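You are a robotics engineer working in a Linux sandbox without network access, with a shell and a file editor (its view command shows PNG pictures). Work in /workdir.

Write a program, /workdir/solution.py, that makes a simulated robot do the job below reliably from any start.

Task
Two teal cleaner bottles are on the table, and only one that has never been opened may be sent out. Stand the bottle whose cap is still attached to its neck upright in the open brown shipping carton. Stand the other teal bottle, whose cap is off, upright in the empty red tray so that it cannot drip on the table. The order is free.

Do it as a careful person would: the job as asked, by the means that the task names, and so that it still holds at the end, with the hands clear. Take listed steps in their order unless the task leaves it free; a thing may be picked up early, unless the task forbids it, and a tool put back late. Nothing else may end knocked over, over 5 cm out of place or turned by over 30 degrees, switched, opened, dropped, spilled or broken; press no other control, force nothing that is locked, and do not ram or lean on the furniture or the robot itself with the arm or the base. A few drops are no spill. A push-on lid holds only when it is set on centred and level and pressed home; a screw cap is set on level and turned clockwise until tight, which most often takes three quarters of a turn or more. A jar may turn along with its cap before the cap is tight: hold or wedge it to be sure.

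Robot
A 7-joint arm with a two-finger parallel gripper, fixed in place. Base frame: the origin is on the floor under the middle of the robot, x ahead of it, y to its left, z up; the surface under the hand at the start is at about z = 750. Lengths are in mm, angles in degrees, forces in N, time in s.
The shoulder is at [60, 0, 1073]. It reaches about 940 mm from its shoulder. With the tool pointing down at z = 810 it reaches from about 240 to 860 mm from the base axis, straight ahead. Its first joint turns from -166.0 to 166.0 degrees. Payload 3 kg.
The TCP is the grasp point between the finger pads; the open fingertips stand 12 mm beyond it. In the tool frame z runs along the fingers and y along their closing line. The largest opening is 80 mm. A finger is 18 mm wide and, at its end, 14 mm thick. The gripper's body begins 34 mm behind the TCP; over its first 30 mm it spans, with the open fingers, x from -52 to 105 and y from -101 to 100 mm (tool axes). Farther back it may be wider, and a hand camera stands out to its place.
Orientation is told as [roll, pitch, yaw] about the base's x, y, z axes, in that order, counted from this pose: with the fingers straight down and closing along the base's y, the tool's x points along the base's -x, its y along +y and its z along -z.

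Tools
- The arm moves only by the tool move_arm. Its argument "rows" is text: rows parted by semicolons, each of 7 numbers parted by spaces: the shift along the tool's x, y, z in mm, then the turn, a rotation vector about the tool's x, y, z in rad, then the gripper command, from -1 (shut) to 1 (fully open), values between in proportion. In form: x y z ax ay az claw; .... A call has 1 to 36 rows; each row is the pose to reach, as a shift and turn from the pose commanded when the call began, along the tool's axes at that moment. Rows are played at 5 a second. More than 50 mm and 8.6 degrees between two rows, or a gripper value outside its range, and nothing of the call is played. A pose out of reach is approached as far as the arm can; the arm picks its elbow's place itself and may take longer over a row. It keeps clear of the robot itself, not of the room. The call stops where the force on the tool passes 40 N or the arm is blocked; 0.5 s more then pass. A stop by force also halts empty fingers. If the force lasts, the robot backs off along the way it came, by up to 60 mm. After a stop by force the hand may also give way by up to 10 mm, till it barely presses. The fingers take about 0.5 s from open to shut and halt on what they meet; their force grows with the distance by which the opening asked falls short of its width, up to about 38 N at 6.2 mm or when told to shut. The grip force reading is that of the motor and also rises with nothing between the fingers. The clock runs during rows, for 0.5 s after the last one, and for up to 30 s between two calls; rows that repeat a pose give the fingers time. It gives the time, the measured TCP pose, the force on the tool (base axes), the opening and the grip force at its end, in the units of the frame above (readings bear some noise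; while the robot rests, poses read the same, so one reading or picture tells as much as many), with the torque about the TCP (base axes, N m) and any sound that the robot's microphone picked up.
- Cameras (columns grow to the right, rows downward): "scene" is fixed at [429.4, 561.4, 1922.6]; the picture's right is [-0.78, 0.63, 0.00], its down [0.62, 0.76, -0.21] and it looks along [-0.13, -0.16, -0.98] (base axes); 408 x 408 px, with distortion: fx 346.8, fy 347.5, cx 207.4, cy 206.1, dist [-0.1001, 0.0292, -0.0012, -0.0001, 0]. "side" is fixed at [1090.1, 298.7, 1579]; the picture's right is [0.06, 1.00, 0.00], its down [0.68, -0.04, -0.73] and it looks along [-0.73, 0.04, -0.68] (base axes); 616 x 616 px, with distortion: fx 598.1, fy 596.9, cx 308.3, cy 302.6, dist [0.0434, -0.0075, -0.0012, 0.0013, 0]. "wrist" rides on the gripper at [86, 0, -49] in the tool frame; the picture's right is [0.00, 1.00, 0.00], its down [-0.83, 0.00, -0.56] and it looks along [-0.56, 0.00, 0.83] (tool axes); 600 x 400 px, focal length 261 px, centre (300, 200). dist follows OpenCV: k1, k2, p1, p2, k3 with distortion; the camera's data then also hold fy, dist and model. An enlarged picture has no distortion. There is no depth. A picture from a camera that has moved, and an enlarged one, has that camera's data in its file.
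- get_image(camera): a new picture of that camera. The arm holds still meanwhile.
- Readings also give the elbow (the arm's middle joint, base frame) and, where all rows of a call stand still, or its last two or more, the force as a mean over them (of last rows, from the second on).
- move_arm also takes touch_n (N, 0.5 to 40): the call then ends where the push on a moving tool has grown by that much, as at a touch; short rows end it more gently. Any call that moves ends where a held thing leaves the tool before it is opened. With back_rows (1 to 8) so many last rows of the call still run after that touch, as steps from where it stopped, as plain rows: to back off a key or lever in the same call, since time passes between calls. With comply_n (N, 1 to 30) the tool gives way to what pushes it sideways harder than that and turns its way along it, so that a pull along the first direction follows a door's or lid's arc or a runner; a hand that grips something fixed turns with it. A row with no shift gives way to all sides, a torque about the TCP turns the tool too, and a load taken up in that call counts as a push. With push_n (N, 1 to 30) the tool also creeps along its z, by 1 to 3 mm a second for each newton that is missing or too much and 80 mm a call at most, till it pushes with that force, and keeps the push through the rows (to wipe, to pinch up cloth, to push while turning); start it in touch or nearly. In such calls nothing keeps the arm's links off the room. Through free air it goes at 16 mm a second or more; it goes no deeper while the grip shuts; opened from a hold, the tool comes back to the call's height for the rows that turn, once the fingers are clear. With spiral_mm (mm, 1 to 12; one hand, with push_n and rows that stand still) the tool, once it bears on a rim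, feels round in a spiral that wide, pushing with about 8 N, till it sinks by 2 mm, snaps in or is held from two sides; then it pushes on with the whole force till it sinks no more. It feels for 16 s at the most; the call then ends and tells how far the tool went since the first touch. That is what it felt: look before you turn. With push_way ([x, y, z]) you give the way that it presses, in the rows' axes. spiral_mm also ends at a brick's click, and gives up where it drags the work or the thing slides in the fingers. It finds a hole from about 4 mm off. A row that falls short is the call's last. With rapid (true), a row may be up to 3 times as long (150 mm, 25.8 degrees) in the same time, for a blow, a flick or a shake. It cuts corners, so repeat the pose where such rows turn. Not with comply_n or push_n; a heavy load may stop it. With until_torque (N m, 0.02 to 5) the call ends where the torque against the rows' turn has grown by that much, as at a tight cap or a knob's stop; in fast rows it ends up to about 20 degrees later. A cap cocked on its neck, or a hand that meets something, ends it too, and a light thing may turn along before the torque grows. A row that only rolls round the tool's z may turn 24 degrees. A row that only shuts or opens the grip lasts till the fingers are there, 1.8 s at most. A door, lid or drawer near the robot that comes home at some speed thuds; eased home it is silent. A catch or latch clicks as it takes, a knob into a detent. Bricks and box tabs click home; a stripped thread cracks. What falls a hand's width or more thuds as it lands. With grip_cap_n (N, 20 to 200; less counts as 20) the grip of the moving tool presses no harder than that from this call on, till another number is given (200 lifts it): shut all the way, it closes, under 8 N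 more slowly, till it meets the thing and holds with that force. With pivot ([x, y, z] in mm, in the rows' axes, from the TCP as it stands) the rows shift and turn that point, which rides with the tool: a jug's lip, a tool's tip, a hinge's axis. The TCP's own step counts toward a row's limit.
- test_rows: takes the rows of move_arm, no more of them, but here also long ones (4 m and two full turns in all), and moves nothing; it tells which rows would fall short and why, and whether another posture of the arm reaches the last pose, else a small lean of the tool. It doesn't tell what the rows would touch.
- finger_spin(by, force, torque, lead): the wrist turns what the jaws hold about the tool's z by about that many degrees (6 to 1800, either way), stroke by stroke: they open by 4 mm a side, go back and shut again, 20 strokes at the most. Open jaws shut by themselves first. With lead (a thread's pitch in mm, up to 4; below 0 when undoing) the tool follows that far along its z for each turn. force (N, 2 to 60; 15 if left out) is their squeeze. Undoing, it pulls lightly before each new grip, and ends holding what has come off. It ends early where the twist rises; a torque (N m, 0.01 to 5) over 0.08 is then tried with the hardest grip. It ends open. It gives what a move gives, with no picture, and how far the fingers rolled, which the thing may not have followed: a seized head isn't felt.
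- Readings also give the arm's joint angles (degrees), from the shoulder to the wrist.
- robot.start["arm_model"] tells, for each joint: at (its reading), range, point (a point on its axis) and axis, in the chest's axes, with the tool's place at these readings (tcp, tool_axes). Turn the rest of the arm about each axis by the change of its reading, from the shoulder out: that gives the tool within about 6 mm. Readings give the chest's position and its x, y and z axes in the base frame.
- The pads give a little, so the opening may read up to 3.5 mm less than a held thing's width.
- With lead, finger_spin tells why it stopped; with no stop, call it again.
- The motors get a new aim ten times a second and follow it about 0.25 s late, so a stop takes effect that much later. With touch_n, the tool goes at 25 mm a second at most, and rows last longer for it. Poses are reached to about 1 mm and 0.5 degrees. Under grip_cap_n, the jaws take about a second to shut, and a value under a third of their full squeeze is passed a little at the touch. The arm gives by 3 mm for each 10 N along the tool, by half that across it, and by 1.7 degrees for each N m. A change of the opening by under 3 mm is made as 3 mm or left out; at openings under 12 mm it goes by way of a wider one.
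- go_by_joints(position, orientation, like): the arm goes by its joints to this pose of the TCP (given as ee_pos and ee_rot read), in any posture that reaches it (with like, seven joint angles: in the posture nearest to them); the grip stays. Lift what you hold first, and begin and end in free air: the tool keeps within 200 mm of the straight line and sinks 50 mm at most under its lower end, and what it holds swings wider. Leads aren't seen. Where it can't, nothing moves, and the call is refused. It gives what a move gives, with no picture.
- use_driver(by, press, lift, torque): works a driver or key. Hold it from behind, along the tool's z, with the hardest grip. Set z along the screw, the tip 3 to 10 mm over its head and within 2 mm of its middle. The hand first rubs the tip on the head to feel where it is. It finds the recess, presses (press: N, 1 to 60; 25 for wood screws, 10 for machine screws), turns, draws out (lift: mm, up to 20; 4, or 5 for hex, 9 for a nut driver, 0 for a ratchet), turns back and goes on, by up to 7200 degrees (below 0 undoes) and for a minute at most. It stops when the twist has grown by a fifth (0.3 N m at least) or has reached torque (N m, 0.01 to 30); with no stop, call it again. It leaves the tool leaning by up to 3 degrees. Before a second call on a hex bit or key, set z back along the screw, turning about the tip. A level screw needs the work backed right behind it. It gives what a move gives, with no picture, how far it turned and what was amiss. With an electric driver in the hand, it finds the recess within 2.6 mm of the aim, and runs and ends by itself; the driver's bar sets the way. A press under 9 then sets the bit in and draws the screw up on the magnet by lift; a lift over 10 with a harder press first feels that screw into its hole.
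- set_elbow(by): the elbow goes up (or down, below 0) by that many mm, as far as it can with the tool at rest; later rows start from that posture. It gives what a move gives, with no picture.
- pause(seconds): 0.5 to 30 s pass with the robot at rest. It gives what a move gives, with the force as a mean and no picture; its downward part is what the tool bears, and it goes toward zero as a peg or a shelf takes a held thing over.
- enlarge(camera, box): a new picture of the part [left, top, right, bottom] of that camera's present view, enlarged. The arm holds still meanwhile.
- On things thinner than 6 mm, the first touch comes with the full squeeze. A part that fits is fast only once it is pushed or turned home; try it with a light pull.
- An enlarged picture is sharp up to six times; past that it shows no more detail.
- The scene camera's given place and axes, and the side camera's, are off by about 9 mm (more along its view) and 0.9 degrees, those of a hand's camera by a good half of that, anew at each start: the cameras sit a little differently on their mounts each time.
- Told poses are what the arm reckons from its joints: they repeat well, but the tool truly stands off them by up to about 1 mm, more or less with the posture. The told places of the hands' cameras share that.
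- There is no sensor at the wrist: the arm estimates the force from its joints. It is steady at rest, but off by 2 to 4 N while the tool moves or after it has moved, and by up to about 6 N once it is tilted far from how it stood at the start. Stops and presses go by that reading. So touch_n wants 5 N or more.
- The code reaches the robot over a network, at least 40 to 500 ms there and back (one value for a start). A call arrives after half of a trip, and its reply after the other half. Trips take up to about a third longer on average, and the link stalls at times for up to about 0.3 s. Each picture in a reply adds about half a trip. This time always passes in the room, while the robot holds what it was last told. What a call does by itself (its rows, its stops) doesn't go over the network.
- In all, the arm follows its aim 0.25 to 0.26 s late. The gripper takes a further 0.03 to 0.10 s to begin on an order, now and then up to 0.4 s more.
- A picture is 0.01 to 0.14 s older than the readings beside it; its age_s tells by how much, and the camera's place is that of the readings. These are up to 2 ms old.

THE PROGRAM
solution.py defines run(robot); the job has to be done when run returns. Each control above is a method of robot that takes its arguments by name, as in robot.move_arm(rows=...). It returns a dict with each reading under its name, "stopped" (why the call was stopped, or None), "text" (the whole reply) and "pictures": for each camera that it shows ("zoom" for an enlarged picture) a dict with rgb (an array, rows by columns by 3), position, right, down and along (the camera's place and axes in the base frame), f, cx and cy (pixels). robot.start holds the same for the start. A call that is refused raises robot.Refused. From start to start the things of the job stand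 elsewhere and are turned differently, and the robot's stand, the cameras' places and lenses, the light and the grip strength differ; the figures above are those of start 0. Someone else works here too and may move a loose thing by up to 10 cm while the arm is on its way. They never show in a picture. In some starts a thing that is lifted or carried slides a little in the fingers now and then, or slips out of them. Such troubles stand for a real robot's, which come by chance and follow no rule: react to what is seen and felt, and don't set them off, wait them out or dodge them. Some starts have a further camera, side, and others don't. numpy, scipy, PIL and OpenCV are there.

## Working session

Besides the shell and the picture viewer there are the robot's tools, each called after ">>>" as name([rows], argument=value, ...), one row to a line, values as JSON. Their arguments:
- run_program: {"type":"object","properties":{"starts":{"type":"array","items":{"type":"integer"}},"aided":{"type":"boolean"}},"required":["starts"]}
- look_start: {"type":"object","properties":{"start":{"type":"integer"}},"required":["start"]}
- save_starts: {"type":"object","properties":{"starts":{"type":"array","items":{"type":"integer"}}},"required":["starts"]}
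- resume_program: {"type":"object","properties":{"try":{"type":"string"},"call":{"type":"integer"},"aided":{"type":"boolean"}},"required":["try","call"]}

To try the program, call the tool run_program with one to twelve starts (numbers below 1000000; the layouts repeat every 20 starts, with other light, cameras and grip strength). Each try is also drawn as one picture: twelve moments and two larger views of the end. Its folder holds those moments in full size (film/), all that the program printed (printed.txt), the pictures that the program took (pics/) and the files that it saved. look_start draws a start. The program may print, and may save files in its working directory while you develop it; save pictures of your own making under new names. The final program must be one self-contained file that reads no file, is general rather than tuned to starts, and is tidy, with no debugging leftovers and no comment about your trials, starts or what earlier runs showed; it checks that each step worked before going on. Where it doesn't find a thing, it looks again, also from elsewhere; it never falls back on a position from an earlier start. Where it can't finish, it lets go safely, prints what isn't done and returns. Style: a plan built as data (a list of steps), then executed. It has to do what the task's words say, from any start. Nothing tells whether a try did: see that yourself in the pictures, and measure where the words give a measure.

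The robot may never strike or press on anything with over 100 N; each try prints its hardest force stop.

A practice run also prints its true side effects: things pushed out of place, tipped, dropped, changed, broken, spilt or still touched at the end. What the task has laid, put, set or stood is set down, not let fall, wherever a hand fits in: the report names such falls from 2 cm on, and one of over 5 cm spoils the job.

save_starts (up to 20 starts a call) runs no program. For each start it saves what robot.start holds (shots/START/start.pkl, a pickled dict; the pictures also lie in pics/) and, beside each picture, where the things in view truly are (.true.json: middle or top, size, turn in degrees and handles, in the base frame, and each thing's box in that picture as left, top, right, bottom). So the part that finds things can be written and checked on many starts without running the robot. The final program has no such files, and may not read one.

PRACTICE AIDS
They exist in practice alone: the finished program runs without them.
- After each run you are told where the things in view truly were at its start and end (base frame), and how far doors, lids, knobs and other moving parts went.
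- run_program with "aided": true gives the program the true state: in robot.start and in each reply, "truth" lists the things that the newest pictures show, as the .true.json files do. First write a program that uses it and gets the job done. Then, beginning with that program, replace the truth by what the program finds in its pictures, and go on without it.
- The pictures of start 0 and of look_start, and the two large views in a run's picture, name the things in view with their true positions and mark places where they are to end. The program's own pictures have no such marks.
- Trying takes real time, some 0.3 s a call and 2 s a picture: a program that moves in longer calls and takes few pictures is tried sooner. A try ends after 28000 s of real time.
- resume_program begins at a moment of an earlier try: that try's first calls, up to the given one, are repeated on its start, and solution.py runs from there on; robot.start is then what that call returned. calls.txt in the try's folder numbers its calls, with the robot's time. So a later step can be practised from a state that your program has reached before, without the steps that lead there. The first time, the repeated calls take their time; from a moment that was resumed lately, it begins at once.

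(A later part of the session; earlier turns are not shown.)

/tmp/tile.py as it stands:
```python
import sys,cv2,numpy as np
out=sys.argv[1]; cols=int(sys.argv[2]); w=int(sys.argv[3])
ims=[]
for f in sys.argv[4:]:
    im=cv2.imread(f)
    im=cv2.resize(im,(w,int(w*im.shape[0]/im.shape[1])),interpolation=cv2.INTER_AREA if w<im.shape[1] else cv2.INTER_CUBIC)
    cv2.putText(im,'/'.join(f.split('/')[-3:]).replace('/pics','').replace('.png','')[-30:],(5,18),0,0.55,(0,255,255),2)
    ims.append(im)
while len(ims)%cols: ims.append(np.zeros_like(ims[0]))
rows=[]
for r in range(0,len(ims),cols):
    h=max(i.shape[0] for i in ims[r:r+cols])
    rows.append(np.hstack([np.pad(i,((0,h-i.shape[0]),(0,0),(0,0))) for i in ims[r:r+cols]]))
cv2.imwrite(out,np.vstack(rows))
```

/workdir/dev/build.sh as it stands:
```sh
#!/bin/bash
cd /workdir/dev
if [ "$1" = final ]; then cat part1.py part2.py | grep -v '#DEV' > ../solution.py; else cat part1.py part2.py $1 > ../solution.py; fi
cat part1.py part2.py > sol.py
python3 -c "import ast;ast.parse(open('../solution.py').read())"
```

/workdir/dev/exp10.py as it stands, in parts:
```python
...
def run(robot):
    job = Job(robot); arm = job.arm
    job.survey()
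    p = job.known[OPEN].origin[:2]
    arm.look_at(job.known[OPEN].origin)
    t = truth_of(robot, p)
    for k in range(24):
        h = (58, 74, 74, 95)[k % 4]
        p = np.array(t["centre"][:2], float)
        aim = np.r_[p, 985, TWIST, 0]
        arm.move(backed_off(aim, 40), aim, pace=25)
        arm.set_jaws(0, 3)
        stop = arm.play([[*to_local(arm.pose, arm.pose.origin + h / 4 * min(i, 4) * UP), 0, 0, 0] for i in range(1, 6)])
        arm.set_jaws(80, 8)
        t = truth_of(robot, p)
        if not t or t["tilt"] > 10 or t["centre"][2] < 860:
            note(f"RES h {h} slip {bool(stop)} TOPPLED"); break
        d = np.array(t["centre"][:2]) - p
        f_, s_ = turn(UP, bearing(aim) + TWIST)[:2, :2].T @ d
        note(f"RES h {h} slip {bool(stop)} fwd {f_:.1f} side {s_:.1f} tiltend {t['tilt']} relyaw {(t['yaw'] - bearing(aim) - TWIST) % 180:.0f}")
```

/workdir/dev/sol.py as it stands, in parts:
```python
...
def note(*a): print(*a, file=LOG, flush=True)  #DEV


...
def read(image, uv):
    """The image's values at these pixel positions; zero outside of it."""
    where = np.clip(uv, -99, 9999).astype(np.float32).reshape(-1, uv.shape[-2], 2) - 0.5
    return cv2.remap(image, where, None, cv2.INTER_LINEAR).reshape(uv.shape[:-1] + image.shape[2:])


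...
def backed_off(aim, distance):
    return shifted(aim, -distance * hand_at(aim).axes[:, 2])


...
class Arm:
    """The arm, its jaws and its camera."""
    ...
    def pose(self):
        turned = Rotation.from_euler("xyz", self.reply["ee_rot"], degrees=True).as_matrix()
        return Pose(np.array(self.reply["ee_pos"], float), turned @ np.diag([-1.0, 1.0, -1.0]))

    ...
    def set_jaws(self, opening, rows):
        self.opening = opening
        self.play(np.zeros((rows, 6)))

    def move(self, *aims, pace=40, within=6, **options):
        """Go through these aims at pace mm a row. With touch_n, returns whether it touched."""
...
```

>>> run_program(starts=[1,2,5,6,8,9], aided=true)

```text
start 1: the program ran to its end; ended at 66 s after 36 calls; force stops 0; side effects: floor cleaner tipped; floor cleaner/cap was pushed out of place; picture: runs/024_start1/film.png
truly, at the start (base frame, mm): cleaner bottle middle [558.0, 426.0, 874.0], turned 37.0 degrees; shipping carton top [656.0, 228.0, 752.0], turned -73.0 degrees; cleaner bottle middle [434.0, 605.0, 874.0], turned -33.0 degrees; outgoing post tray top [113.0, 769.0, 752.0], turned -4.0 degrees; shipping carton front flap middle [554.0, 197.0, 891.0], turned to 115.0 degrees (shut 0.0, open 130.0); lid middle [558.0, 426.0, 989.0], turned 37.0 degrees; shipping carton middle [656.0, 228.0, 800.0], turned -73.0 degrees; shipping carton back flap middle [758.0, 259.0, 891.0], turned to 115.0 degrees (shut 0.0, open 130.0)
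truly, at the end (base frame, mm): cleaner bottle middle [558.0, 426.0, 874.0], turned 37.0 degrees; shipping carton top [656.0, 228.0, 752.0], turned -73.0 degrees; cleaner bottle middle [418.0, 717.0, 783.0], turned -40.0 degrees; outgoing post tray top [113.0, 769.0, 752.0], turned -4.0 degrees; lid middle [558.0, 426.0, 989.0], turned 37.0 degrees; paper roll middle [511.0, 659.0, 778.0], turned -136.0 degrees; staple strip middle [463.0, 713.0, 755.0], turned -38.0 degrees; heavy stapler lever middle [673.0, 864.0, 954.0], turned to -0.0 degrees (shut 0.0, open 32.0); pencil middle [435.0, 824.0, 753.0], turned -45.0 degrees; report middle [665.0, 552.0, 760.0], turned -133.0 degrees; report middle [665.0, 552.0, 753.0], turned -135.0 degrees; lid middle [265.0, 787.0, 762.0], turned -136.0 degrees; pencil middle [418.0, 841.0, 753.0], turned -45.0 degrees; pencil middle [401.0, 858.0, 753.0], turned -45.0 degrees; pencil middle [384.0, 875.0, 753.0], turned -45.0 degrees; label cassette middle [318.0, 912.0, 774.0], turned -45.0 degrees
truly, parts that move: shipping carton front flap turns from 0 (shut) to 130 (open) degrees: 115 at the start, 115 to 115 on the way, 115 at the end; shipping carton back flap turns from 0 (shut) to 130 (open) degrees: 115 at the start, 115 to 115 on the way, 115 at the end; heavy stapler lever turns from 0 (shut) to 32 (open) degrees: -0 at the start, -0 to -0 on the way, -0 at the end

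start 2: the program ran to its end; ended at 127 s after 71 calls; force stops 0; side effects: floor cleaner tipped; till roll was pushed out of place; floor cleaner was dropped, not set down; picture: runs/024_start2/film.png
truly, at the start (base frame, mm): cleaner bottle middle [491.0, 494.0, 874.0], turned 132.0 degrees; shipping carton top [627.0, 336.0, 752.0], turned 46.0 degrees; cleaner bottle middle [373.0, 607.0, 874.0], turned 20.0 degrees; outgoing post tray top [132.0, 812.0, 752.0], turned 175.0 degrees; lid middle [491.0, 494.0, 989.0], turned 132.0 degrees
truly, at the end (base frame, mm): cleaner bottle middle [491.0, 494.0, 874.0], turned 132.0 degrees; shipping carton top [627.0, 336.0, 752.0], turned 46.0 degrees; cleaner bottle middle [516.0, 716.0, 784.0], turned -62.0 degrees; outgoing post tray top [132.0, 812.0, 752.0], turned 175.0 degrees; lid middle [491.0, 494.0, 989.0], turned 132.0 degrees; shipping carton back flap middle [550.0, 410.0, 891.0], turned to 115.0 degrees (shut 0.0, open 130.0); lid middle [353.0, 778.0, 762.0], turned -135.0 degrees; paper roll middle [478.0, 790.0, 778.0], turned -141.0 degrees; staple strip middle [446.0, 799.0, 755.0], turned -32.0 degrees; report middle [665.0, 622.0, 760.0], turned -133.0 degrees; report middle [665.0, 622.0, 753.0], turned -135.0 degrees; pencil middle [435.0, 895.0, 753.0], turned -45.0 degrees
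truly, parts that move: shipping carton back flap turns from 0 (shut) to 130 (open) degrees: 115 at the start, 115 to 115 on the way, 115 at the end; shipping carton front flap turns from 0 (shut) to 130 (open) degrees: 115 at the start, 115 to 115 on the way, 115 at the end

start 5: the program ran to its end; ended at 119 s after 71 calls; force stops 0; side effects: floor cleaner tipped; floor cleaner on the floor; floor cleaner was dropped, not set down; picture: runs/024_start5/film.png
truly, at the start (base frame, mm): cleaner bottle middle [541.0, 20.0, 874.0], turned -78.0 degrees; shipping carton top [567.0, -218.0, 752.0], turned 58.0 degrees; cleaner bottle middle [508.0, 332.0, 874.0], turned -134.0 degrees; outgoing post tray top [521.0, 597.0, 752.0], turned -87.0 degrees
truly, at the end (base frame, mm): cleaner bottle middle [541.0, 20.0, 874.0], turned -78.0 degrees; shipping carton top [567.0, -218.0, 752.0], turned 58.0 degrees; cleaner bottle middle [141.0, 661.0, 33.0], turned -118.0 degrees; outgoing post tray top [523.0, 600.0, 752.0], turned -88.0 degrees; lid middle [541.0, 20.0, 989.0], turned -78.0 degrees; lid middle [700.0, 300.0, 762.0], turned 180.0 degrees; outgoing post tray middle [523.0, 600.0, 775.0], turned -178.0 degrees; staple strip middle [780.0, 240.0, 755.0], turned -90.0 degrees; paper roll middle [775.0, 155.0, 778.0], turned 180.0 degrees
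truly, parts that move: shipping carton back flap turns from 0 (shut) to 130 (open) degrees: 115 at the start, 115 to 115 on the way, 115 at the end

start 6: the program ran to its end; ended at 32 s after 16 calls; force stops 0; side effects: floor cleaner tipped; floor cleaner was dropped, not set down; picture: runs/024_start6/film.png
truly, at the start (base frame, mm): cleaner bottle middle [370.0, 539.0, 874.0], turned -69.0 degrees; shipping carton top [610.0, 196.0, 752.0], turned 3.0 degrees; cleaner bottle middle [216.0, 629.0, 874.0], turned 29.0 degrees; outgoing post tray top [51.0, 764.0, 752.0], turned 60.0 degrees; lid middle [370.0, 539.0, 989.0], turned -69.0 degrees; lid middle [318.0, 672.0, 762.0], turned -135.0 degrees; paper roll middle [474.0, 622.0, 778.0], turned -135.0 degrees; shipping carton back flap middle [605.0, 303.0, 891.0], turned to 115.0 degrees (shut 0.0, open 130.0); staple strip middle [417.0, 686.0, 755.0], turned -45.0 degrees
truly, at the end (base frame, mm): cleaner bottle middle [370.0, 539.0, 874.0], turned -69.0 degrees; shipping carton top [610.0, 196.0, 752.0], turned 3.0 degrees; cleaner bottle middle [253.0, 795.0, 783.0], turned -146.0 degrees; outgoing post tray top [36.0, 770.0, 752.0], turned 63.0 degrees; lid middle [370.0, 539.0, 989.0], turned -69.0 degrees; lid middle [321.0, 667.0, 762.0], turned -135.0 degrees; staple strip middle [417.0, 686.0, 755.0], turned -45.0 degrees; outgoing post tray middle [36.0, 770.0, 775.0], turned -27.0 degrees; paper roll middle [474.0, 622.0, 778.0], turned -135.0 degrees; pencil middle [382.0, 805.0, 753.0], turned -45.0 degrees; pencil middle [399.0, 788.0, 753.0], turned -45.0 degrees; pencil middle [365.0, 822.0, 753.0], turned -45.0 degrees; pencil middle [349.0, 839.0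, 753.0], turned -45.0 degrees; label cassette middle [310.0, 893.0, 774.0], turned -51.0 degrees
truly, parts that move: shipping carton back flap turns from 0 (shut) to 130 (open) degrees: 115 at the start, 115 to 115 on the way, 115 at the end; postal scale tare key slides from 0 (shut) to 3 (open) mm: -0 at the start, -0 to -0 on the way, -0 at the end

start 8: the program ran to its end; ended at 106 s after 56 calls; force stops 0; side effects: floor cleaner tipped; floor cleaner/cap was pushed out of place; floor cleaner was dropped, not set down; picture: runs/024_start8/film.png
truly, at the start (base frame, mm): cleaner bottle middle [423.0, 443.0, 874.0], turned -38.0 degrees; shipping carton top [582.0, 299.0, 752.0], turned 124.0 degrees; cleaner bottle middle [338.0, 577.0, 874.0], turned 145.0 degrees; outgoing post tray top [112.0, 755.0, 752.0], turned -92.0 degrees; shipping carton back flap middle [493.0, 239.0, 891.0], turned to 115.0 degrees (shut 0.0, open 130.0); lid middle [423.0, 443.0, 989.0], turned -38.0 degrees; shipping carton middle [582.0, 299.0, 800.0], turned 124.0 degrees; shipping carton front flap middle [670.0, 359.0, 891.0], turned to 115.0 degrees (shut 0.0, open 130.0)
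truly, at the end (base frame, mm): cleaner bottle middle [423.0, 443.0, 874.0], turned -38.0 degrees; shipping carton top [582.0, 299.0, 752.0], turned 124.0 degrees; cleaner bottle middle [428.0, 760.0, 787.0], turned 165.0 degrees; outgoing post tray top [112.0, 755.0, 752.0], turned -92.0 degrees; lid middle [423.0, 443.0, 989.0], turned -38.0 degrees; lid middle [293.0, 710.0, 762.0], turned -157.0 degrees; paper roll middle [512.0, 657.0, 778.0], turned -134.0 degrees; staple strip middle [464.0, 714.0, 755.0], turned -50.0 degrees; pencil middle [434.0, 825.0, 753.0], turned -45.0 degrees; shipping carton back flap middle [493.0, 239.0, 891.0], turned to 115.0 degrees (shut 0.0, open 130.0); pencil middle [418.0, 842.0, 753.0], turned -45.0 degrees; outgoing post tray middle [112.0, 755.0, 775.0], turned 178.0 degrees; pencil middle [395.0, 864.0, 753.0], turned -43.0 degrees; pencil middle [384.0, 875.0, 753.0], turned -45.0 degrees; shipping carton front flap middle [670.0, 359.0, 891.0], turned to 115.0 degrees (shut 0.0, open 130.0); report middle [665.0, 552.0, 760.0], turned -133.0 degrees
truly, parts that move: shipping carton back flap turns from 0 (shut) to 130 (open) degrees: 115 at the start, 115 to 115 on the way, 115 at the end; shipping carton front flap turns from 0 (shut) to 130 (open) degrees: 115 at the start, 115 to 115 on the way, 115 at the end

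start 9: the program ran to its end; ended at 32 s after 16 calls; force stops 0; side effects: floor cleaner tipped; floor cleaner was dropped, not set down; picture: runs/024_start9/film.png
truly, at the start (base frame, mm): cleaner bottle middle [450.0, 437.0, 874.0], turned -167.0 degrees; shipping carton top [559.0, 245.0, 752.0], turned -62.0 degrees; cleaner bottle middle [279.0, 501.0, 874.0], turned 124.0 degrees; outgoing post tray top [27.0, 762.0, 752.0], turned -65.0 degrees; lid middle [450.0, 437.0, 989.0], turned -167.0 degrees; shipping carton front flap middle [464.0, 195.0, 891.0], turned to 115.0 degrees (shut 0.0, open 130.0); lid middle [283.0, 707.0, 762.0], turned -135.0 degrees; paper roll middle [438.0, 658.0, 778.0], turned -135.0 degrees; shipping carton middle [559.0, 245.0, 800.0], turned -62.0 degrees; shipping carton back flap middle [653.0, 294.0, 891.0], turned to 115.0 degrees (shut 0.0, open 130.0)
truly, at the end (base frame, mm): cleaner bottle middle [450.0, 437.0, 874.0], turned -167.0 degrees; shipping carton top [559.0, 245.0, 752.0], turned -62.0 degrees; cleaner bottle middle [324.0, 583.0, 781.0], turned 151.0 degrees; outgoing post tray top [27.0, 762.0, 752.0], turned -65.0 degrees; lid middle [450.0, 437.0, 989.0], turned -167.0 degrees; lid middle [283.0, 707.0, 762.0], turned -135.0 degrees; paper roll middle [441.0, 660.0, 778.0], turned -135.0 degrees; staple strip middle [382.0, 721.0, 755.0], turned -45.0 degrees; shipping carton front flap middle [464.0, 195.0, 891.0], turned to 115.0 degrees (shut 0.0, open 130.0); report middle [594.0, 552.0, 760.0], turned -133.0 degrees; report middle [594.0, 552.0, 753.0], turned -135.0 degrees; pencil middle [364.0, 824.0, 753.0], turned -45.0 degrees
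truly, parts that move: shipping carton front flap turns from 0 (shut) to 130 (open) degrees: 115 at the start, 115 to 115 on the way, 115 at the end; shipping carton back flap turns from 0 (shut) to 130 (open) degrees: 115 at the start, 115 to 115 on the way, 115 at the end
```

```bash
cd /workdir; for d in runs/024_start*; do echo "# $d"; grep RES $d/log.txt | awk '{printf "%s%s(%s,%s) ", $3, ($5=="True"?"S":""), ($6=="TOPPLED"?"TOPPLED":$7), $9} END {print ""}'; done
```

```text
# runs/024_start1
58(0.0,-1.4) 74(0.7,0.7) 74(1.4,0.0) 95(-1.4,-1.5) 58(TOPPLED,) 
# runs/024_start2
58(0.0,0.0) 74(0.0,0.0) 74(0.7,-0.7) 95(0.0,0.0) 58(-0.7,-0.7) 74(0.0,0.0) 74(-0.7,-0.7) 95(-0.7,-0.7) 58(-0.7,0.7) 74(0.7,-0.7) 74(0.0,0.0) 95(TOPPLED,) 
# runs/024_start5
58(0.9,-0.4) 74(-2.1,3.0) 74(0.7,1.9) 95(0.4,0.9) 58(-0.9,0.4) 74(-0.5,1.3) 74(-0.5,1.3) 95(1.3,0.5) 58(-0.5,1.3) 74(-0.9,0.4) 74(-0.5,1.3) 95(TOPPLED,) 
# runs/024_start6
58(TOPPLED,) 
# runs/024_start8
58(-0.1,-1.4) 74(-5.0,-0.3) 74(5.6,-0.4) 95(7.1,-0.5) 58(-7.7,1.2) 74(2.8,-0.2) 74(-0.8,-0.7) 95(0.0,0.0) 58(TOPPLED,) 
# runs/024_start9
58(TOPPLED,) 
```

```bash
cd /workdir; tail -6 runs/024_start6/log.txt | cut -c1-170; tail -5 runs/024_start6/calls.txt; tail -6 runs/024_start9/log.txt | cut -c1-170; tail -5 runs/024_start9/calls.txt; ls runs/024_start9/film runs/024_start6/film | tr '\n' ' '
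cd dev; cat > exp11.py <<'E'


def run(robot):
    arm = Arm(robot)
    p = arm.pose.origin
    arm.set_jaws(80, 1)
    for k in range(6):
        r = robot.get_image(camera="wrist")
        bs = [t for t in r.get("truth") or [] if t["name"] == "cleaner bottle"]
        t = min(bs, key=lambda t: np.hypot(t["centre"][0] - p[0], t["centre"][1] - p[1])) if bs else None
        note(k, t and (t["centre"], t["tilt"], t["yaw"]))
E
./build.sh exp11.py
```

```text
   22.8 [205.5, 586.7, 1200.0, -14.9, 21.8] F [-0.8, -1.2, -0.6] w 80.0 10  
   26.0 [216.1, 628.8, 985.1, -15.2, -0.1] F [0.5, 0.1, 0.8] w 80.0 10  
   27.7 [216.2, 628.8, 985.0, -15.1, -0.1] F [0.1, -0.2, 0.6] w 34.0 3  
   29.4 [215.7, 629.1, 1043.1, -15.2, -0.1] F [0.1, -0.8, -2.7] w 34.0 5  
   32.0 [215.6, 629.3, 1043.3, -15.2, -0.1] F [0.0, -0.9, -0.5] w 79.6 8  
RES h 58 slip False TOPPLED
12 26.0 s move_arm
13 27.7 s move_arm
14 29.4 s move_arm
15 32.0 s move_arm
16 32.2 s get_image
   22.7 [264.3, 462.8, 1199.7, -15.4, 22.3] F [-0.7, -2.5, 1.8] w 80.2 9  
   25.8 [278.9, 500.2, 985.3, -15.0, 0.0] F [2.2, 0.0, 1.0] w 80.2 10  
   27.4 [278.7, 500.3, 985.3, -15.0, 0.0] F [2.5, -0.1, 1.1] w 33.4 3  
   29.0 [278.6, 501.0, 1042.7, -15.0, 0.0] F [0.9, -0.7, -2.0] w 33.1 5  
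   31.4 [278.6, 501.1, 1042.5, -15.0, 0.0] F [0.8, -0.8, 0.4] w 80.2 8  
RES h 58 slip False TOPPLED
12 25.8 s move_arm
13 27.4 s move_arm
14 29.0 s move_arm
15 31.4 s move_arm
16 31.5 s get_image
runs/024_start6/film: 00_0s.png 01_0s.png 02_7s.png 03_7s.png 04_14s.png 05_14s.png 06_23s.png 07_23s.png 08_29s.png 09_29s.png 10_32s.png 11_32s.png  runs/024_start9/film: 00_0s.png 01_0s.png 02_7s.png 03_7s.png 04_14s.png 05_14s.png 06_23s.png 07_23s.png 08_29s.png 09_29s.png 10_32s.png 11_32s.png 
```

>>> resume_program(try="runs/024_start9", call=14, aided=true)

```text
start 9: the program ran to its end; ended at 31 s after 7 calls; force stops 0; side effects: floor cleaner tipped; floor cleaner was dropped, not set down; picture: runs/025_start9/film.png
truly, at the start (base frame, mm): cleaner bottle middle [450.0, 437.0, 874.0], turned -167.0 degrees; shipping carton top [559.0, 245.0, 752.0], turned -62.0 degrees; cleaner bottle middle [279.0, 501.0, 874.0], turned 124.0 degrees; outgoing post tray top [27.0, 762.0, 752.0], turned -65.0 degrees; lid middle [450.0, 437.0, 989.0], turned -167.0 degrees; shipping carton front flap middle [464.0, 195.0, 891.0], turned to 115.0 degrees (shut 0.0, open 130.0); lid middle [283.0, 707.0, 762.0], turned -135.0 degrees; paper roll middle [438.0, 658.0, 778.0], turned -135.0 degrees; shipping carton middle [559.0, 245.0, 800.0], turned -62.0 degrees; shipping carton back flap middle [653.0, 294.0, 891.0], turned to 115.0 degrees (shut 0.0, open 130.0)
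truly, at the end (base frame, mm): cleaner bottle middle [450.0, 437.0, 874.0], turned -167.0 degrees; shipping carton top [559.0, 245.0, 752.0], turned -62.0 degrees; cleaner bottle middle [324.0, 583.0, 781.0], turned 151.0 degrees; outgoing post tray top [27.0, 762.0, 752.0], turned -65.0 degrees; lid middle [450.0, 437.0, 989.0], turned -167.0 degrees; lid middle [283.0, 707.0, 762.0], turned -135.0 degrees; paper roll middle [441.0, 660.0, 778.0], turned -135.0 degrees; staple strip middle [382.0, 721.0, 755.0], turned -45.0 degrees; shipping carton front flap middle [464.0, 195.0, 891.0], turned to 115.0 degrees (shut 0.0, open 130.0); report middle [594.0, 552.0, 760.0], turned -133.0 degrees; report middle [594.0, 552.0, 753.0], turned -135.0 degrees; pencil middle [364.0, 824.0, 753.0], turned -45.0 degrees
truly, parts that move: shipping carton front flap turns from 0 (shut) to 130 (open) degrees: 115 at the start, 115 to 115 on the way, 115 at the end; shipping carton back flap turns from 0 (shut) to 130 (open) degrees: 115 at the start, 115 to 115 on the way, 115 at the end
```

>>> resume_program(try="runs/024_start6", call=14, aided=true)

```text
start 6: the program ran to its end; ended at 32 s after 7 calls; force stops 0; side effects: floor cleaner tipped; floor cleaner was dropped, not set down; picture: runs/026_start6/film.png
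truly, at the start (base frame, mm): cleaner bottle middle [370.0, 539.0, 874.0], turned -69.0 degrees; shipping carton top [610.0, 196.0, 752.0], turned 3.0 degrees; cleaner bottle middle [216.0, 629.0, 874.0], turned 29.0 degrees; outgoing post tray top [51.0, 764.0, 752.0], turned 60.0 degrees; lid middle [370.0, 539.0, 989.0], turned -69.0 degrees; lid middle [318.0, 672.0, 762.0], turned -135.0 degrees; paper roll middle [474.0, 622.0, 778.0], turned -135.0 degrees; shipping carton back flap middle [605.0, 303.0, 891.0], turned to 115.0 degrees (shut 0.0, open 130.0); staple strip middle [417.0, 686.0, 755.0], turned -45.0 degrees
truly, at the end (base frame, mm): cleaner bottle middle [370.0, 539.0, 874.0], turned -69.0 degrees; shipping carton top [610.0, 196.0, 752.0], turned 3.0 degrees; cleaner bottle middle [253.0, 795.0, 783.0], turned -146.0 degrees; outgoing post tray top [36.0, 770.0, 752.0], turned 63.0 degrees; lid middle [370.0, 539.0, 989.0], turned -69.0 degrees; lid middle [321.0, 667.0, 762.0], turned -135.0 degrees; staple strip middle [417.0, 686.0, 755.0], turned -45.0 degrees; outgoing post tray middle [36.0, 770.0, 775.0], turned -27.0 degrees; paper roll middle [474.0, 622.0, 778.0], turned -135.0 degrees; pencil middle [382.0, 805.0, 753.0], turned -45.0 degrees; pencil middle [399.0, 788.0, 753.0], turned -45.0 degrees; pencil middle [365.0, 822.0, 753.0], turned -45.0 degrees; pencil middle [349.0, 839.0, 753.0], turned -45.0 degrees; label cassette middle [310.0, 893.0, 774.0], turned -51.0 degrees
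truly, parts that move: shipping carton back flap turns from 0 (shut) to 130 (open) degrees: 115 at the start, 115 to 115 on the way, 115 at the end; postal scale tare key slides from 0 (shut) to 3 (open) mm: -0 at the start, -0 to -0 on the way, -0 at the end
```

```bash
cd /workdir; for d in runs/025* runs/026*; do cat $d/log.txt | cut -c1-170; tail -8 $d/calls.txt | tr '\n' ' '; done;  python3 /tmp/tile.py view/a.png 3 400 $(ls runs/025*/pics/*wrist.png | tail -6 | head -3) $(ls runs/026*/pics/*wrist.png | tail -6 | head -3)
```

```text
   30.0 [278.8, 501.2, 1042.9, -15.0, 0.0] F [0.9, -0.7, 0.4] w 80.2 1  
0 ([370.0, 596.0, 812.0], 74, 137.0)
1 ([352.0, 586.0, 804.0], 78, 141.0)
2 ([330.0, 584.0, 786.0], 87, 150.0)
3 ([324.0, 584.0, 781.0], 90, 151.0)
4 ([325.0, 583.0, 781.0], 90, 151.0)
5 ([324.0, 584.0, 781.0], 90, 151.0)
14 29.0 s move_arm 15 30.0 s move_arm 16 30.1 s get_image 17 30.3 s get_image 18 30.4 s get_image 19 30.6 s get_image 20 30.7 s get_image 21 30.9 s get_image    30.6 [215.7, 629.5, 1043.4, -15.2, -0.1] F [0.2, -0.9, -0.7] w 79.6 1  
0 ([370.0, 539.0, 874.0], 0, -69.0)
1 ([259.0, 801.0, 785.0], 92, -144.0)
2 ([254.0, 796.0, 783.0], 91, -144.0)
3 ([253.0, 795.0, 783.0], 90, -146.0)
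4 ([253.0, 795.0, 783.0], 90, -146.0)
5 ([253.0, 795.0, 783.0], 90, -146.0)
14 29.4 s move_arm 15 30.6 s move_arm 16 30.8 s get_image 17 31.0 s get_image 18 31.2 s get_image 19 31.4 s get_image 20 31.6 s get_image 21 31.8 s get_image 
```

```bash
cd /workdir/dev; sed -i 's/    arm.set_jaws(80, 1)/    arm.opening = 0; arm.play([[0,0,4,0,0,0]]*2); arm.set_jaws(80, 1)/' exp11.py; ./build.sh exp11.py
```

```text
(no output)
```

>>> resume_program(try="runs/024_start9", call=14, aided=true)

```text
start 9: the program ran to its end; ended at 32 s after 8 calls; force stops 0; side effects: none; picture: runs/027_start9/film.png
truly, at the start (base frame, mm): cleaner bottle middle [450.0, 437.0, 874.0], turned -167.0 degrees; shipping carton top [559.0, 245.0, 752.0], turned -62.0 degrees; cleaner bottle middle [279.0, 501.0, 874.0], turned 124.0 degrees; outgoing post tray top [27.0, 762.0, 752.0], turned -65.0 degrees; lid middle [450.0, 437.0, 989.0], turned -167.0 degrees; shipping carton front flap middle [464.0, 195.0, 891.0], turned to 115.0 degrees (shut 0.0, open 130.0); lid middle [283.0, 707.0, 762.0], turned -135.0 degrees; paper roll middle [438.0, 658.0, 778.0], turned -135.0 degrees; shipping carton middle [559.0, 245.0, 800.0], turned -62.0 degrees; shipping carton back flap middle [653.0, 294.0, 891.0], turned to 115.0 degrees (shut 0.0, open 130.0)
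truly, at the end (base frame, mm): cleaner bottle middle [450.0, 437.0, 874.0], turned -167.0 degrees; shipping carton top [559.0, 245.0, 752.0], turned -62.0 degrees; cleaner bottle middle [279.0, 502.0, 874.0], turned 126.0 degrees; outgoing post tray top [27.0, 762.0, 752.0], turned -65.0 degrees; lid middle [450.0, 437.0, 989.0], turned -167.0 degrees; lid middle [283.0, 707.0, 762.0], turned -135.0 degrees; paper roll middle [438.0, 658.0, 778.0], turned -135.0 degrees; staple strip middle [382.0, 721.0, 755.0], turned -45.0 degrees; shipping carton front flap middle [464.0, 195.0, 891.0], turned to 115.0 degrees (shut 0.0, open 130.0); report middle [594.0, 552.0, 760.0], turned -133.0 degrees; report middle [594.0, 552.0, 753.0], turned -135.0 degrees; pencil middle [364.0, 824.0, 753.0], turned -45.0 degrees; pencil middle [347.0, 841.0, 753.0], turned -45.0 degrees
truly, parts that move: shipping carton front flap turns from 0 (shut) to 130 (open) degrees: 115 at the start, 115 to 115 on the way, 115 at the end; shipping carton back flap turns from 0 (shut) to 130 (open) degrees: 115 at the start, 115 to 115 on the way, 115 at the end
```

>>> resume_program(try="runs/024_start6", call=14, aided=true)

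```text
start 6: the program ran to its end; ended at 33 s after 8 calls; force stops 0; side effects: floor cleaner was dropped, not set down; picture: runs/028_start6/film.png
truly, at the start (base frame, mm): cleaner bottle middle [370.0, 539.0, 874.0], turned -69.0 degrees; shipping carton top [610.0, 196.0, 752.0], turned 3.0 degrees; cleaner bottle middle [216.0, 629.0, 874.0], turned 29.0 degrees; outgoing post tray top [51.0, 764.0, 752.0], turned 60.0 degrees; lid middle [370.0, 539.0, 989.0], turned -69.0 degrees; lid middle [318.0, 672.0, 762.0], turned -135.0 degrees; paper roll middle [474.0, 622.0, 778.0], turned -135.0 degrees; shipping carton back flap middle [605.0, 303.0, 891.0], turned to 115.0 degrees (shut 0.0, open 130.0); staple strip middle [417.0, 686.0, 755.0], turned -45.0 degrees
truly, at the end (base frame, mm): cleaner bottle middle [370.0, 539.0, 874.0], turned -69.0 degrees; shipping carton top [610.0, 196.0, 752.0], turned 3.0 degrees; cleaner bottle middle [215.0, 629.0, 874.0], turned 29.0 degrees; outgoing post tray top [51.0, 764.0, 752.0], turned 60.0 degrees; lid middle [370.0, 539.0, 989.0], turned -69.0 degrees; lid middle [318.0, 672.0, 762.0], turned -135.0 degrees; outgoing post tray middle [51.0, 764.0, 775.0], turned -30.0 degrees; staple strip middle [417.0, 686.0, 755.0], turned -45.0 degrees; paper roll middle [474.0, 622.0, 778.0], turned -135.0 degrees; label cassette middle [283.0, 877.0, 774.0], turned -45.0 degrees; pencil middle [382.0, 805.0, 753.0], turned -45.0 degrees; pencil middle [399.0, 788.0, 753.0], turned -45.0 degrees; pencil middle [365.0, 822.0, 753.0], turned -45.0 degrees; pencil middle [349.0, 839.0, 753.0], turned -45.0 degrees
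truly, parts that move: shipping carton back flap turns from 0 (shut) to 130 (open) degrees: 115 at the start, 115 to 115 on the way, 115 at the end
```

```bash
cd /workdir; for d in runs/027* runs/028*; do cat $d/log.txt | cut -c1-170; done
```

```text
   30.0 [278.8, 501.1, 1038.8, -15.0, -0.1] F [1.5, -0.4, -2.0] w 33.1 2  
   31.0 [278.9, 501.3, 1039.0, -15.0, 0.0] F [1.7, -0.7, 0.2] w 80.2 1  
0 ([279.0, 502.0, 874.0], 0, 126.0)
1 ([278.0, 502.0, 874.0], 0, 126.0)
2 ([279.0, 502.0, 874.0], 0, 126.0)
3 ([279.0, 502.0, 874.0], 0, 126.0)
4 ([279.0, 502.0, 874.0], 0, 126.0)
5 ([279.0, 502.0, 874.0], 0, 126.0)
   30.4 [215.8, 629.3, 1038.9, -15.2, -0.2] F [0.1, -1.8, -2.6] w 34.0 2  
   31.5 [215.8, 629.6, 1039.4, -15.2, -0.1] F [0.3, -1.8, 0.2] w 79.6 1  
0 ([217.0, 628.0, 874.0], 1, 29.0)
1 ([217.0, 628.0, 874.0], 1, 29.0)
2 ([216.0, 628.0, 874.0], 0, 29.0)
3 ([215.0, 630.0, 874.0], 1, 29.0)
4 ([215.0, 629.0, 874.0], 0, 29.0)
5 ([215.0, 629.0, 874.0], 0, 29.0)
```

```bash
cd /workdir/dev; python3 - <<'E'
s=open('exp10.py').read()
s=s.replace("for k in range(24):\n        h = (58, 74, 74, 95)[k % 4]","for k in range(44):\n        h = round(30 + k * 1.1 + (p[0] % 1), 1)")
s=s.replace("        arm.set_jaws(80, 8)\n","        h = round(arm.pose.origin[2] - z0, 1); arm.set_jaws(80, 5)\n").replace("        stop = arm.play","        z0 = arm.pose.origin[2]\n        stop = arm.play")
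s=s.replace("arm.move(backed_off(aim, 40), aim, pace=25)","arm.move(backed_off(aim, 30), aim, pace=30)")
open('exp10.py','w').write(s)
E
./build.sh exp10.py
```

```text
(no output)
```

>>> run_program(starts=[1,2,5,6,8,9,10,11], aided=true)

```text
start 1: the program ran to its end; ended at 48 s after 26 calls; force stops 0; side effects: floor cleaner tipped; picture: runs/029_start1/film.png
truly, at the start (base frame, mm): cleaner bottle middle [558.0, 426.0, 874.0], turned 37.0 degrees; shipping carton top [656.0, 228.0, 752.0], turned -73.0 degrees; cleaner bottle middle [434.0, 605.0, 874.0], turned -33.0 degrees; outgoing post tray top [113.0, 769.0, 752.0], turned -4.0 degrees; shipping carton front flap middle [554.0, 197.0, 891.0], turned to 115.0 degrees (shut 0.0, open 130.0); lid middle [558.0, 426.0, 989.0], turned 37.0 degrees; shipping carton middle [656.0, 228.0, 800.0], turned -73.0 degrees; shipping carton back flap middle [758.0, 259.0, 891.0], turned to 115.0 degrees (shut 0.0, open 130.0)
truly, at the end (base frame, mm): cleaner bottle middle [559.0, 384.0, 874.0], turned -14.0 degrees; shipping carton top [656.0, 228.0, 752.0], turned -73.0 degrees; cleaner bottle middle [552.0, 481.0, 781.0], turned 73.0 degrees; outgoing post tray top [113.0, 769.0, 752.0], turned -4.0 degrees; paper roll middle [509.0, 658.0, 778.0], turned -135.0 degrees; lid middle [559.0, 384.0, 989.0], turned -14.0 degrees; lid middle [354.0, 707.0, 762.0], turned -135.0 degrees; staple strip middle [453.0, 721.0, 755.0], turned -45.0 degrees; pencil middle [435.0, 824.0, 753.0], turned -45.0 degrees; report middle [668.0, 554.0, 760.0], turned -134.0 degrees; pencil middle [418.0, 841.0, 753.0], turned -45.0 degrees; report middle [665.0, 552.0, 753.0], turned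 -135.0 degrees; heavy stapler lever middle [673.0, 864.0, 954.0], turned to -0.0 degrees (shut 0.0, open 32.0); pencil middle [401.0, 858.0, 753.0], turned -45.0 degrees; pencil middle [384.0, 875.0, 753.0], turned -45.0 degrees; label cassette middle [318.0, 912.0, 774.0], turned -45.0 degrees
truly, parts that move: shipping carton front flap turns from 0 (shut) to 130 (open) degrees: 115 at the start, 115 to 115 on the way, 115 at the end; shipping carton back flap turns from 0 (shut) to 130 (open) degrees: 115 at the start, 115 to 115 on the way, 115 at the end; heavy stapler lever turns from 0 (shut) to 32 (open) degrees: -0 at the start, -0 to -0 on the way, -0 at the end

start 2: the program ran to its end; ended at 65 s after 36 calls; force stops 0; side effects: floor cleaner tipped; floor cleaner/cap was pushed out of place; floor cleaner was dropped, not set down; picture: runs/029_start2/film.png
truly, at the start (base frame, mm): cleaner bottle middle [491.0, 494.0, 874.0], turned 132.0 degrees; shipping carton top [627.0, 336.0, 752.0], turned 46.0 degrees; cleaner bottle middle [373.0, 607.0, 874.0], turned 20.0 degrees; outgoing post tray top [132.0, 812.0, 752.0], turned 175.0 degrees; lid middle [491.0, 494.0, 989.0], turned 132.0 degrees
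truly, at the end (base frame, mm): cleaner bottle middle [491.0, 494.0, 874.0], turned 132.0 degrees; shipping carton top [627.0, 336.0, 752.0], turned 46.0 degrees; cleaner bottle middle [341.0, 772.0, 781.0], turned 22.0 degrees; outgoing post tray top [132.0, 812.0, 752.0], turned 175.0 degrees; lid middle [491.0, 494.0, 989.0], turned 132.0 degrees; shipping carton back flap middle [550.0, 410.0, 891.0], turned to 115.0 degrees (shut 0.0, open 130.0); paper roll middle [509.0, 728.0, 778.0], turned -135.0 degrees; staple strip middle [453.0, 792.0, 755.0], turned -45.0 degrees; lid middle [454.0, 831.0, 762.0], turned -116.0 degrees; report middle [665.0, 622.0, 760.0], turned -133.0 degrees; report middle [665.0, 622.0, 753.0], turned -135.0 degrees; pencil middle [436.0, 899.0, 753.0], turned -47.0 degrees; pencil middle [418.0, 911.0, 753.0], turned -45.0 degrees; outgoing post tray middle [132.0, 812.0, 775.0], turned 85.0 degrees; pencil middle [401.0, 928.0, 753.0], turned -45.0 degrees; pencil middle [384.0, 945.0, 753.0], turned -45.0 degrees
truly, parts that move: shipping carton back flap turns from 0 (shut) to 130 (open) degrees: 115 at the start, 115 to 115 on the way, 115 at the end; shipping carton front flap turns from 0 (shut) to 130 (open) degrees: 115 at the start, 115 to 115 on the way, 115 at the end

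start 5: the program ran to its end; ended at 131 s after 86 calls; force stops 0; side effects: floor cleaner tipped; picture: runs/029_start5/film.png
truly, at the start (base frame, mm): cleaner bottle middle [541.0, 20.0, 874.0], turned -78.0 degrees; shipping carton top [567.0, -218.0, 752.0], turned 58.0 degrees; cleaner bottle middle [508.0, 332.0, 874.0], turned -134.0 degrees; outgoing post tray top [521.0, 597.0, 752.0], turned -87.0 degrees
truly, at the end (base frame, mm): cleaner bottle middle [541.0, 20.0, 874.0], turned -78.0 degrees; shipping carton top [567.0, -218.0, 752.0], turned 58.0 degrees; cleaner bottle middle [612.0, 242.0, 781.0], turned -130.0 degrees; outgoing post tray top [521.0, 597.0, 752.0], turned -87.0 degrees; lid middle [541.0, 20.0, 989.0], turned -78.0 degrees; lid middle [700.0, 300.0, 762.0], turned 180.0 degrees; outgoing post tray middle [521.0, 597.0, 775.0], turned -177.0 degrees; staple strip middle [780.0, 240.0, 755.0], turned -90.0 degrees; paper roll middle [775.0, 155.0, 778.0], turned 180.0 degrees; label cassette middle [820.0, 470.0, 774.0], turned -90.0 degrees; pencil middle [840.0, 349.0, 753.0], turned -90.0 degrees; pencil middle [840.0, 325.0, 753.0], turned -90.0 degrees; pencil middle [840.0, 373.0, 753.0], turned -90.0 degrees; pencil middle [840.0, 397.0, 753.0], turned -90.0 degrees
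truly, parts that move: shipping carton back flap turns from 0 (shut) to 130 (open) degrees: 115 at the start, 115 to 115 on the way, 115 at the end

start 6: the program ran to its end; ended at 111 s after 76 calls; force stops 0; side effects: floor cleaner tipped; floor cleaner was dropped, not set down; picture: runs/029_start6/film.png
truly, at the start (base frame, mm): cleaner bottle middle [370.0, 539.0, 874.0], turned -69.0 degrees; shipping carton top [610.0, 196.0, 752.0], turned 3.0 degrees; cleaner bottle middle [216.0, 629.0, 874.0], turned 29.0 degrees; outgoing post tray top [51.0, 764.0, 752.0], turned 60.0 degrees; lid middle [370.0, 539.0, 989.0], turned -69.0 degrees; lid middle [318.0, 672.0, 762.0], turned -135.0 degrees; paper roll middle [474.0, 622.0, 778.0], turned -135.0 degrees; shipping carton back flap middle [605.0, 303.0, 891.0], turned to 115.0 degrees (shut 0.0, open 130.0); staple strip middle [417.0, 686.0, 755.0], turned -45.0 degrees
truly, at the end (base frame, mm): cleaner bottle middle [370.0, 539.0, 874.0], turned -69.0 degrees; shipping carton top [610.0, 196.0, 752.0], turned 3.0 degrees; cleaner bottle middle [292.0, 497.0, 781.0], turned 30.0 degrees; outgoing post tray top [51.0, 764.0, 752.0], turned 60.0 degrees; lid middle [370.0, 539.0, 989.0], turned -69.0 degrees; lid middle [318.0, 672.0, 762.0], turned -135.0 degrees; outgoing post tray middle [51.0, 764.0, 775.0], turned -30.0 degrees; staple strip middle [417.0, 686.0, 755.0], turned -45.0 degrees; paper roll middle [474.0, 622.0, 778.0], turned -135.0 degrees; label cassette middle [283.0, 877.0, 774.0], turned -45.0 degrees; pencil middle [382.0, 805.0, 753.0], turned -45.0 degrees; pencil middle [399.0, 788.0, 753.0], turned -45.0 degrees; pencil middle [365.0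, 822.0, 753.0], turned -45.0 degrees; pencil middle [349.0, 839.0, 753.0], turned -45.0 degrees
truly, parts that move: shipping carton back flap turns from 0 (shut) to 130 (open) degrees: 115 at the start, 115 to 115 on the way, 115 at the end; postal scale tare key slides from 0 (shut) to 3 (open) mm: -0 at the start, -0 to -0 on the way, -0 at the end

start 8: the program ran to its end; ended at 35 s after 16 calls; force stops 0; side effects: floor cleaner is still touched; picture: runs/029_start8/film.png
truly, at the start (base frame, mm): cleaner bottle middle [423.0, 443.0, 874.0], turned -38.0 degrees; shipping carton top [582.0, 299.0, 752.0], turned 124.0 degrees; cleaner bottle middle [338.0, 577.0, 874.0], turned 145.0 degrees; outgoing post tray top [112.0, 755.0, 752.0], turned -92.0 degrees; shipping carton back flap middle [493.0, 239.0, 891.0], turned to 115.0 degrees (shut 0.0, open 130.0); lid middle [423.0, 443.0, 989.0], turned -38.0 degrees; shipping carton middle [582.0, 299.0, 800.0], turned 124.0 degrees; shipping carton front flap middle [670.0, 359.0, 891.0], turned to 115.0 degrees (shut 0.0, open 130.0)
truly, at the end (base frame, mm): cleaner bottle middle [423.0, 443.0, 874.0], turned -38.0 degrees; shipping carton top [582.0, 299.0, 752.0], turned 124.0 degrees; cleaner bottle middle [313.0, 594.0, 879.0], turned 145.0 degrees; outgoing post tray top [112.0, 755.0, 752.0], turned -92.0 degrees; lid middle [423.0, 443.0, 989.0], turned -38.0 degrees; lid middle [354.0, 707.0, 762.0], turned -135.0 degrees; paper roll middle [509.0, 658.0, 778.0], turned -135.0 degrees; staple strip middle [453.0, 721.0, 755.0], turned -45.0 degrees; pencil middle [435.0, 824.0, 753.0], turned -45.0 degrees; pencil middle [418.0, 841.0, 753.0], turned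 -45.0 degrees; outgoing post tray middle [112.0, 755.0, 775.0], turned 178.0 degrees; pencil middle [401.0, 858.0, 753.0], turned -45.0 degrees; shipping carton back flap middle [493.0, 239.0, 891.0], turned to 115.0 degrees (shut 0.0, open 130.0); pencil middle [384.0, 875.0, 753.0], turned -45.0 degrees; label cassette middle [318.0, 912.0, 774.0], turned -45.0 degrees; report middle [665.0, 552.0, 760.0], turned -133.0 degrees
truly, parts that move: shipping carton back flap turns from 0 (shut) to 130 (open) degrees: 115 at the start, 115 to 115 on the way, 115 at the end; shipping carton front flap turns from 0 (shut) to 130 (open) degrees: 115 at the start, 115 to 115 on the way, 115 at the end

start 9: the program ran to its end; ended at 90 s after 61 calls; force stops 0; side effects: floor cleaner tipped; floor cleaner was dropped, not set down; picture: runs/029_start9/film.png
truly, at the start (base frame, mm): cleaner bottle middle [450.0, 437.0, 874.0], turned -167.0 degrees; shipping carton top [559.0, 245.0, 752.0], turned -62.0 degrees; cleaner bottle middle [279.0, 501.0, 874.0], turned 124.0 degrees; outgoing post tray top [27.0, 762.0, 752.0], turned -65.0 degrees; lid middle [450.0, 437.0, 989.0], turned -167.0 degrees; shipping carton front flap middle [464.0, 195.0, 891.0], turned to 115.0 degrees (shut 0.0, open 130.0); lid middle [283.0, 707.0, 762.0], turned -135.0 degrees; paper roll middle [438.0, 658.0, 778.0], turned -135.0 degrees; shipping carton middle [559.0, 245.0, 800.0], turned -62.0 degrees; shipping carton back flap middle [653.0, 294.0, 891.0], turned to 115.0 degrees (shut 0.0, open 130.0)
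truly, at the end (base frame, mm): cleaner bottle middle [450.0, 437.0, 874.0], turned -167.0 degrees; shipping carton top [559.0, 245.0, 752.0], turned -62.0 degrees; cleaner bottle middle [394.0, 582.0, 781.0], turned 124.0 degrees; outgoing post tray top [27.0, 762.0, 752.0], turned -65.0 degrees; lid middle [450.0, 437.0, 989.0], turned -167.0 degrees; lid middle [283.0, 707.0, 762.0], turned -135.0 degrees; paper roll middle [450.0, 683.0, 778.0], turned -127.0 degrees; staple strip middle [382.0, 721.0, 755.0], turned -45.0 degrees; shipping carton front flap middle [464.0, 195.0, 891.0], turned to 115.0 degrees (shut 0.0, open 130.0); report middle [594.0, 552.0, 753.0], turned -135.0 degrees; report middle [604.0, 549.0, 760.0], turned -132.0 degrees; pencil middle [364.0, 824.0, 753.0], turned -45.0 degrees; pencil middle [347.0, 841.0, 753.0], turned -45.0 degrees; outgoing post tray middle [27.0, 762.0, 775.0], turned -155.0 degrees
truly, parts that move: shipping carton front flap turns from 0 (shut) to 130 (open) degrees: 115 at the start, 115 to 115 on the way, 115 at the end; shipping carton back flap turns from 0 (shut) to 130 (open) degrees: 115 at the start, 115 to 115 on the way, 115 at the end

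start 10: the program ran to its end; ended at 46 s after 26 calls; force stops 0; side effects: floor cleaner tipped; floor cleaner/cap was pushed out of place; picture: runs/029_start10/film.png
truly, at the start (base frame, mm): cleaner bottle middle [473.0, 385.0, 874.0], turned 57.0 degrees; shipping carton top [682.0, 107.0, 752.0], turned -57.0 degrees; cleaner bottle middle [410.0, 492.0, 874.0], turned 77.0 degrees; outgoing post tray top [109.0, 721.0, 752.0], turned 137.0 degrees; lid middle [473.0, 385.0, 989.0], turned 57.0 degrees; shipping carton front flap middle [593.0, 49.0, 891.0], turned to 115.0 degrees (shut 0.0, open 130.0); shipping carton back flap middle [772.0, 165.0, 891.0], turned to 115.0 degrees (shut 0.0, open 130.0); shipping carton middle [682.0, 107.0, 800.0], turned -57.0 degrees
truly, at the end (base frame, mm): cleaner bottle middle [473.0, 385.0, 874.0], turned 57.0 degrees; shipping carton top [682.0, 107.0, 752.0], turned -57.0 degrees; cleaner bottle middle [300.0, 621.0, 781.0], turned -14.0 degrees; outgoing post tray top [105.0, 721.0, 752.0], turned 136.0 degrees; lid middle [473.0, 385.0, 989.0], turned 57.0 degrees; paper roll middle [475.0, 625.0, 778.0], turned -135.0 degrees; staple strip middle [417.0, 686.0, 755.0], turned -45.0 degrees; report middle [629.0, 516.0, 760.0], turned -133.0 degrees; report middle [629.0, 516.0, 753.0], turned -135.0 degrees; lid middle [251.0, 723.0, 762.0], turned -127.0 degrees; pencil middle [399.0, 788.0, 753.0], turned -45.0 degrees; pencil middle [382.0, 805.0, 753.0], turned -45.0 degrees; heavy stapler lever middle [637.0, 829.0, 954.0], turned to -0.0 degrees (shut 0.0, open 32.0); pencil middle [365.0, 822.0, 753.0], turned -45.0 degrees; pencil middle [349.0, 839.0, 753.0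], turned -45.0 degrees
truly, parts that move: shipping carton front flap turns from 0 (shut) to 130 (open) degrees: 115 at the start, 115 to 115 on the way, 115 at the end; shipping carton back flap turns from 0 (shut) to 130 (open) degrees: 115 at the start, 115 to 115 on the way, 115 at the end; heavy stapler lever turns from 0 (shut) to 32 (open) degrees: -0 at the start, -0 to -0 on the way, -0 at the end

start 11: the program ran to its end; ended at 136 s after 76 calls; force stops 0; side effects: floor cleaner tipped; floor cleaner was dropped, not set down; picture: runs/029_start11/film.png
truly, at the start (base frame, mm): cleaner bottle middle [274.0, 548.0, 874.0], turned -151.0 degrees; shipping carton top [640.0, 161.0, 752.0], turned -27.0 degrees; cleaner bottle middle [354.0, 479.0, 874.0], turned 64.0 degrees; outgoing post tray top [124.0, 670.0, 752.0], turned 46.0 degrees; lid middle [274.0, 548.0, 989.0], turned -151.0 degrees; shipping carton back flap middle [689.0, 255.0, 891.0], turned to 115.0 degrees (shut 0.0, open 130.0); shipping carton front flap middle [591.0, 66.0, 891.0], turned to 115.0 degrees (shut 0.0, open 130.0); shipping carton middle [640.0, 161.0, 800.0], turned -27.0 degrees; paper roll middle [474.0, 622.0, 778.0], turned -135.0 degrees; report middle [629.0, 516.0, 760.0], turned -133.0 degrees; report middle [629.0, 516.0, 753.0], turned -135.0 degrees
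truly, at the end (base frame, mm): cleaner bottle middle [274.0, 548.0, 874.0], turned -151.0 degrees; shipping carton top [640.0, 161.0, 752.0], turned -27.0 degrees; cleaner bottle middle [498.0, 410.0, 781.0], turned 63.0 degrees; outgoing post tray top [124.0, 670.0, 752.0], turned 46.0 degrees; lid middle [274.0, 548.0, 989.0], turned -151.0 degrees; paper roll middle [474.0, 622.0, 778.0], turned -135.0 degrees; lid middle [318.0, 672.0, 762.0], turned -135.0 degrees; staple strip middle [417.0, 686.0, 755.0], turned -45.0 degrees; report middle [629.0, 516.0, 760.0], turned -133.0 degrees; report middle [629.0, 516.0, 753.0], turned -135.0 degrees; outgoing post tray middle [124.0, 670.0, 775.0], turned -44.0 degrees; pencil middle [399.0, 788.0, 753.0], turned -45.0 degrees; shipping carton back flap middle [689.0, 255.0, 891.0], turned to 115.0 degrees (shut 0.0, open 130.0); pencil middle [382.0, 805.0, 753.0], turned -45.0 degrees; pencil middle [365.0, 822.0, 753.0], turned -45.0 degrees
truly, parts that move: shipping carton back flap turns from 0 (shut) to 130 (open) degrees: 115 at the start, 115 to 115 on the way, 115 at the end; shipping carton front flap turns from 0 (shut) to 130 (open) degrees: 115 at the start, 115 to 115 on the way, 115 at the end
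```

```bash
cd /workdir; for d in runs/029_start*; do echo "# $d"; grep RES $d/log.txt | awk '{big=($7*$7+$9*$9>16); printf "%s%s%s ", $3, ($5=="True"?"S":""), ($6=="TOPPLED"?"-TOPPLED":(big?"(" $7 "," $9 ")":""))} END {print ""}'; done
```

```text
# runs/029_start1
29.1 31.2 32.5-TOPPLED 
# runs/029_start10
29.9 30.8 32.5-TOPPLED 
# runs/029_start11
30.5 31.0 32.5 33.4 33.8 36.1 37.1 37.6 39.2 39.8 40.8 41.9 42.9-TOPPLED 
# runs/029_start2
30.6 30.8 32.6 33.4 34.6-TOPPLED 
# runs/029_start5
30.8 31.1 31.5 33.7 34.4 35.5 36.8 37.4 39.0 39.6 41.1 42.1 42.7 44.3 45.3-TOPPLED 
# runs/029_start6
30.3 30.6 31.8 33.7 34.1 35.5 36.5 37.8 39.3 39.4 41.0 42.2 44.0-TOPPLED 
# runs/029_start8
30.0-TOPPLED 
# runs/029_start9
30.0 30.8(-8.3,2.3) 32.0(5.0,0.1) 33.6 34.4 35.8 36.7 37.3 39.0(-4.8,1.3) 39.2-TOPPLED 
```

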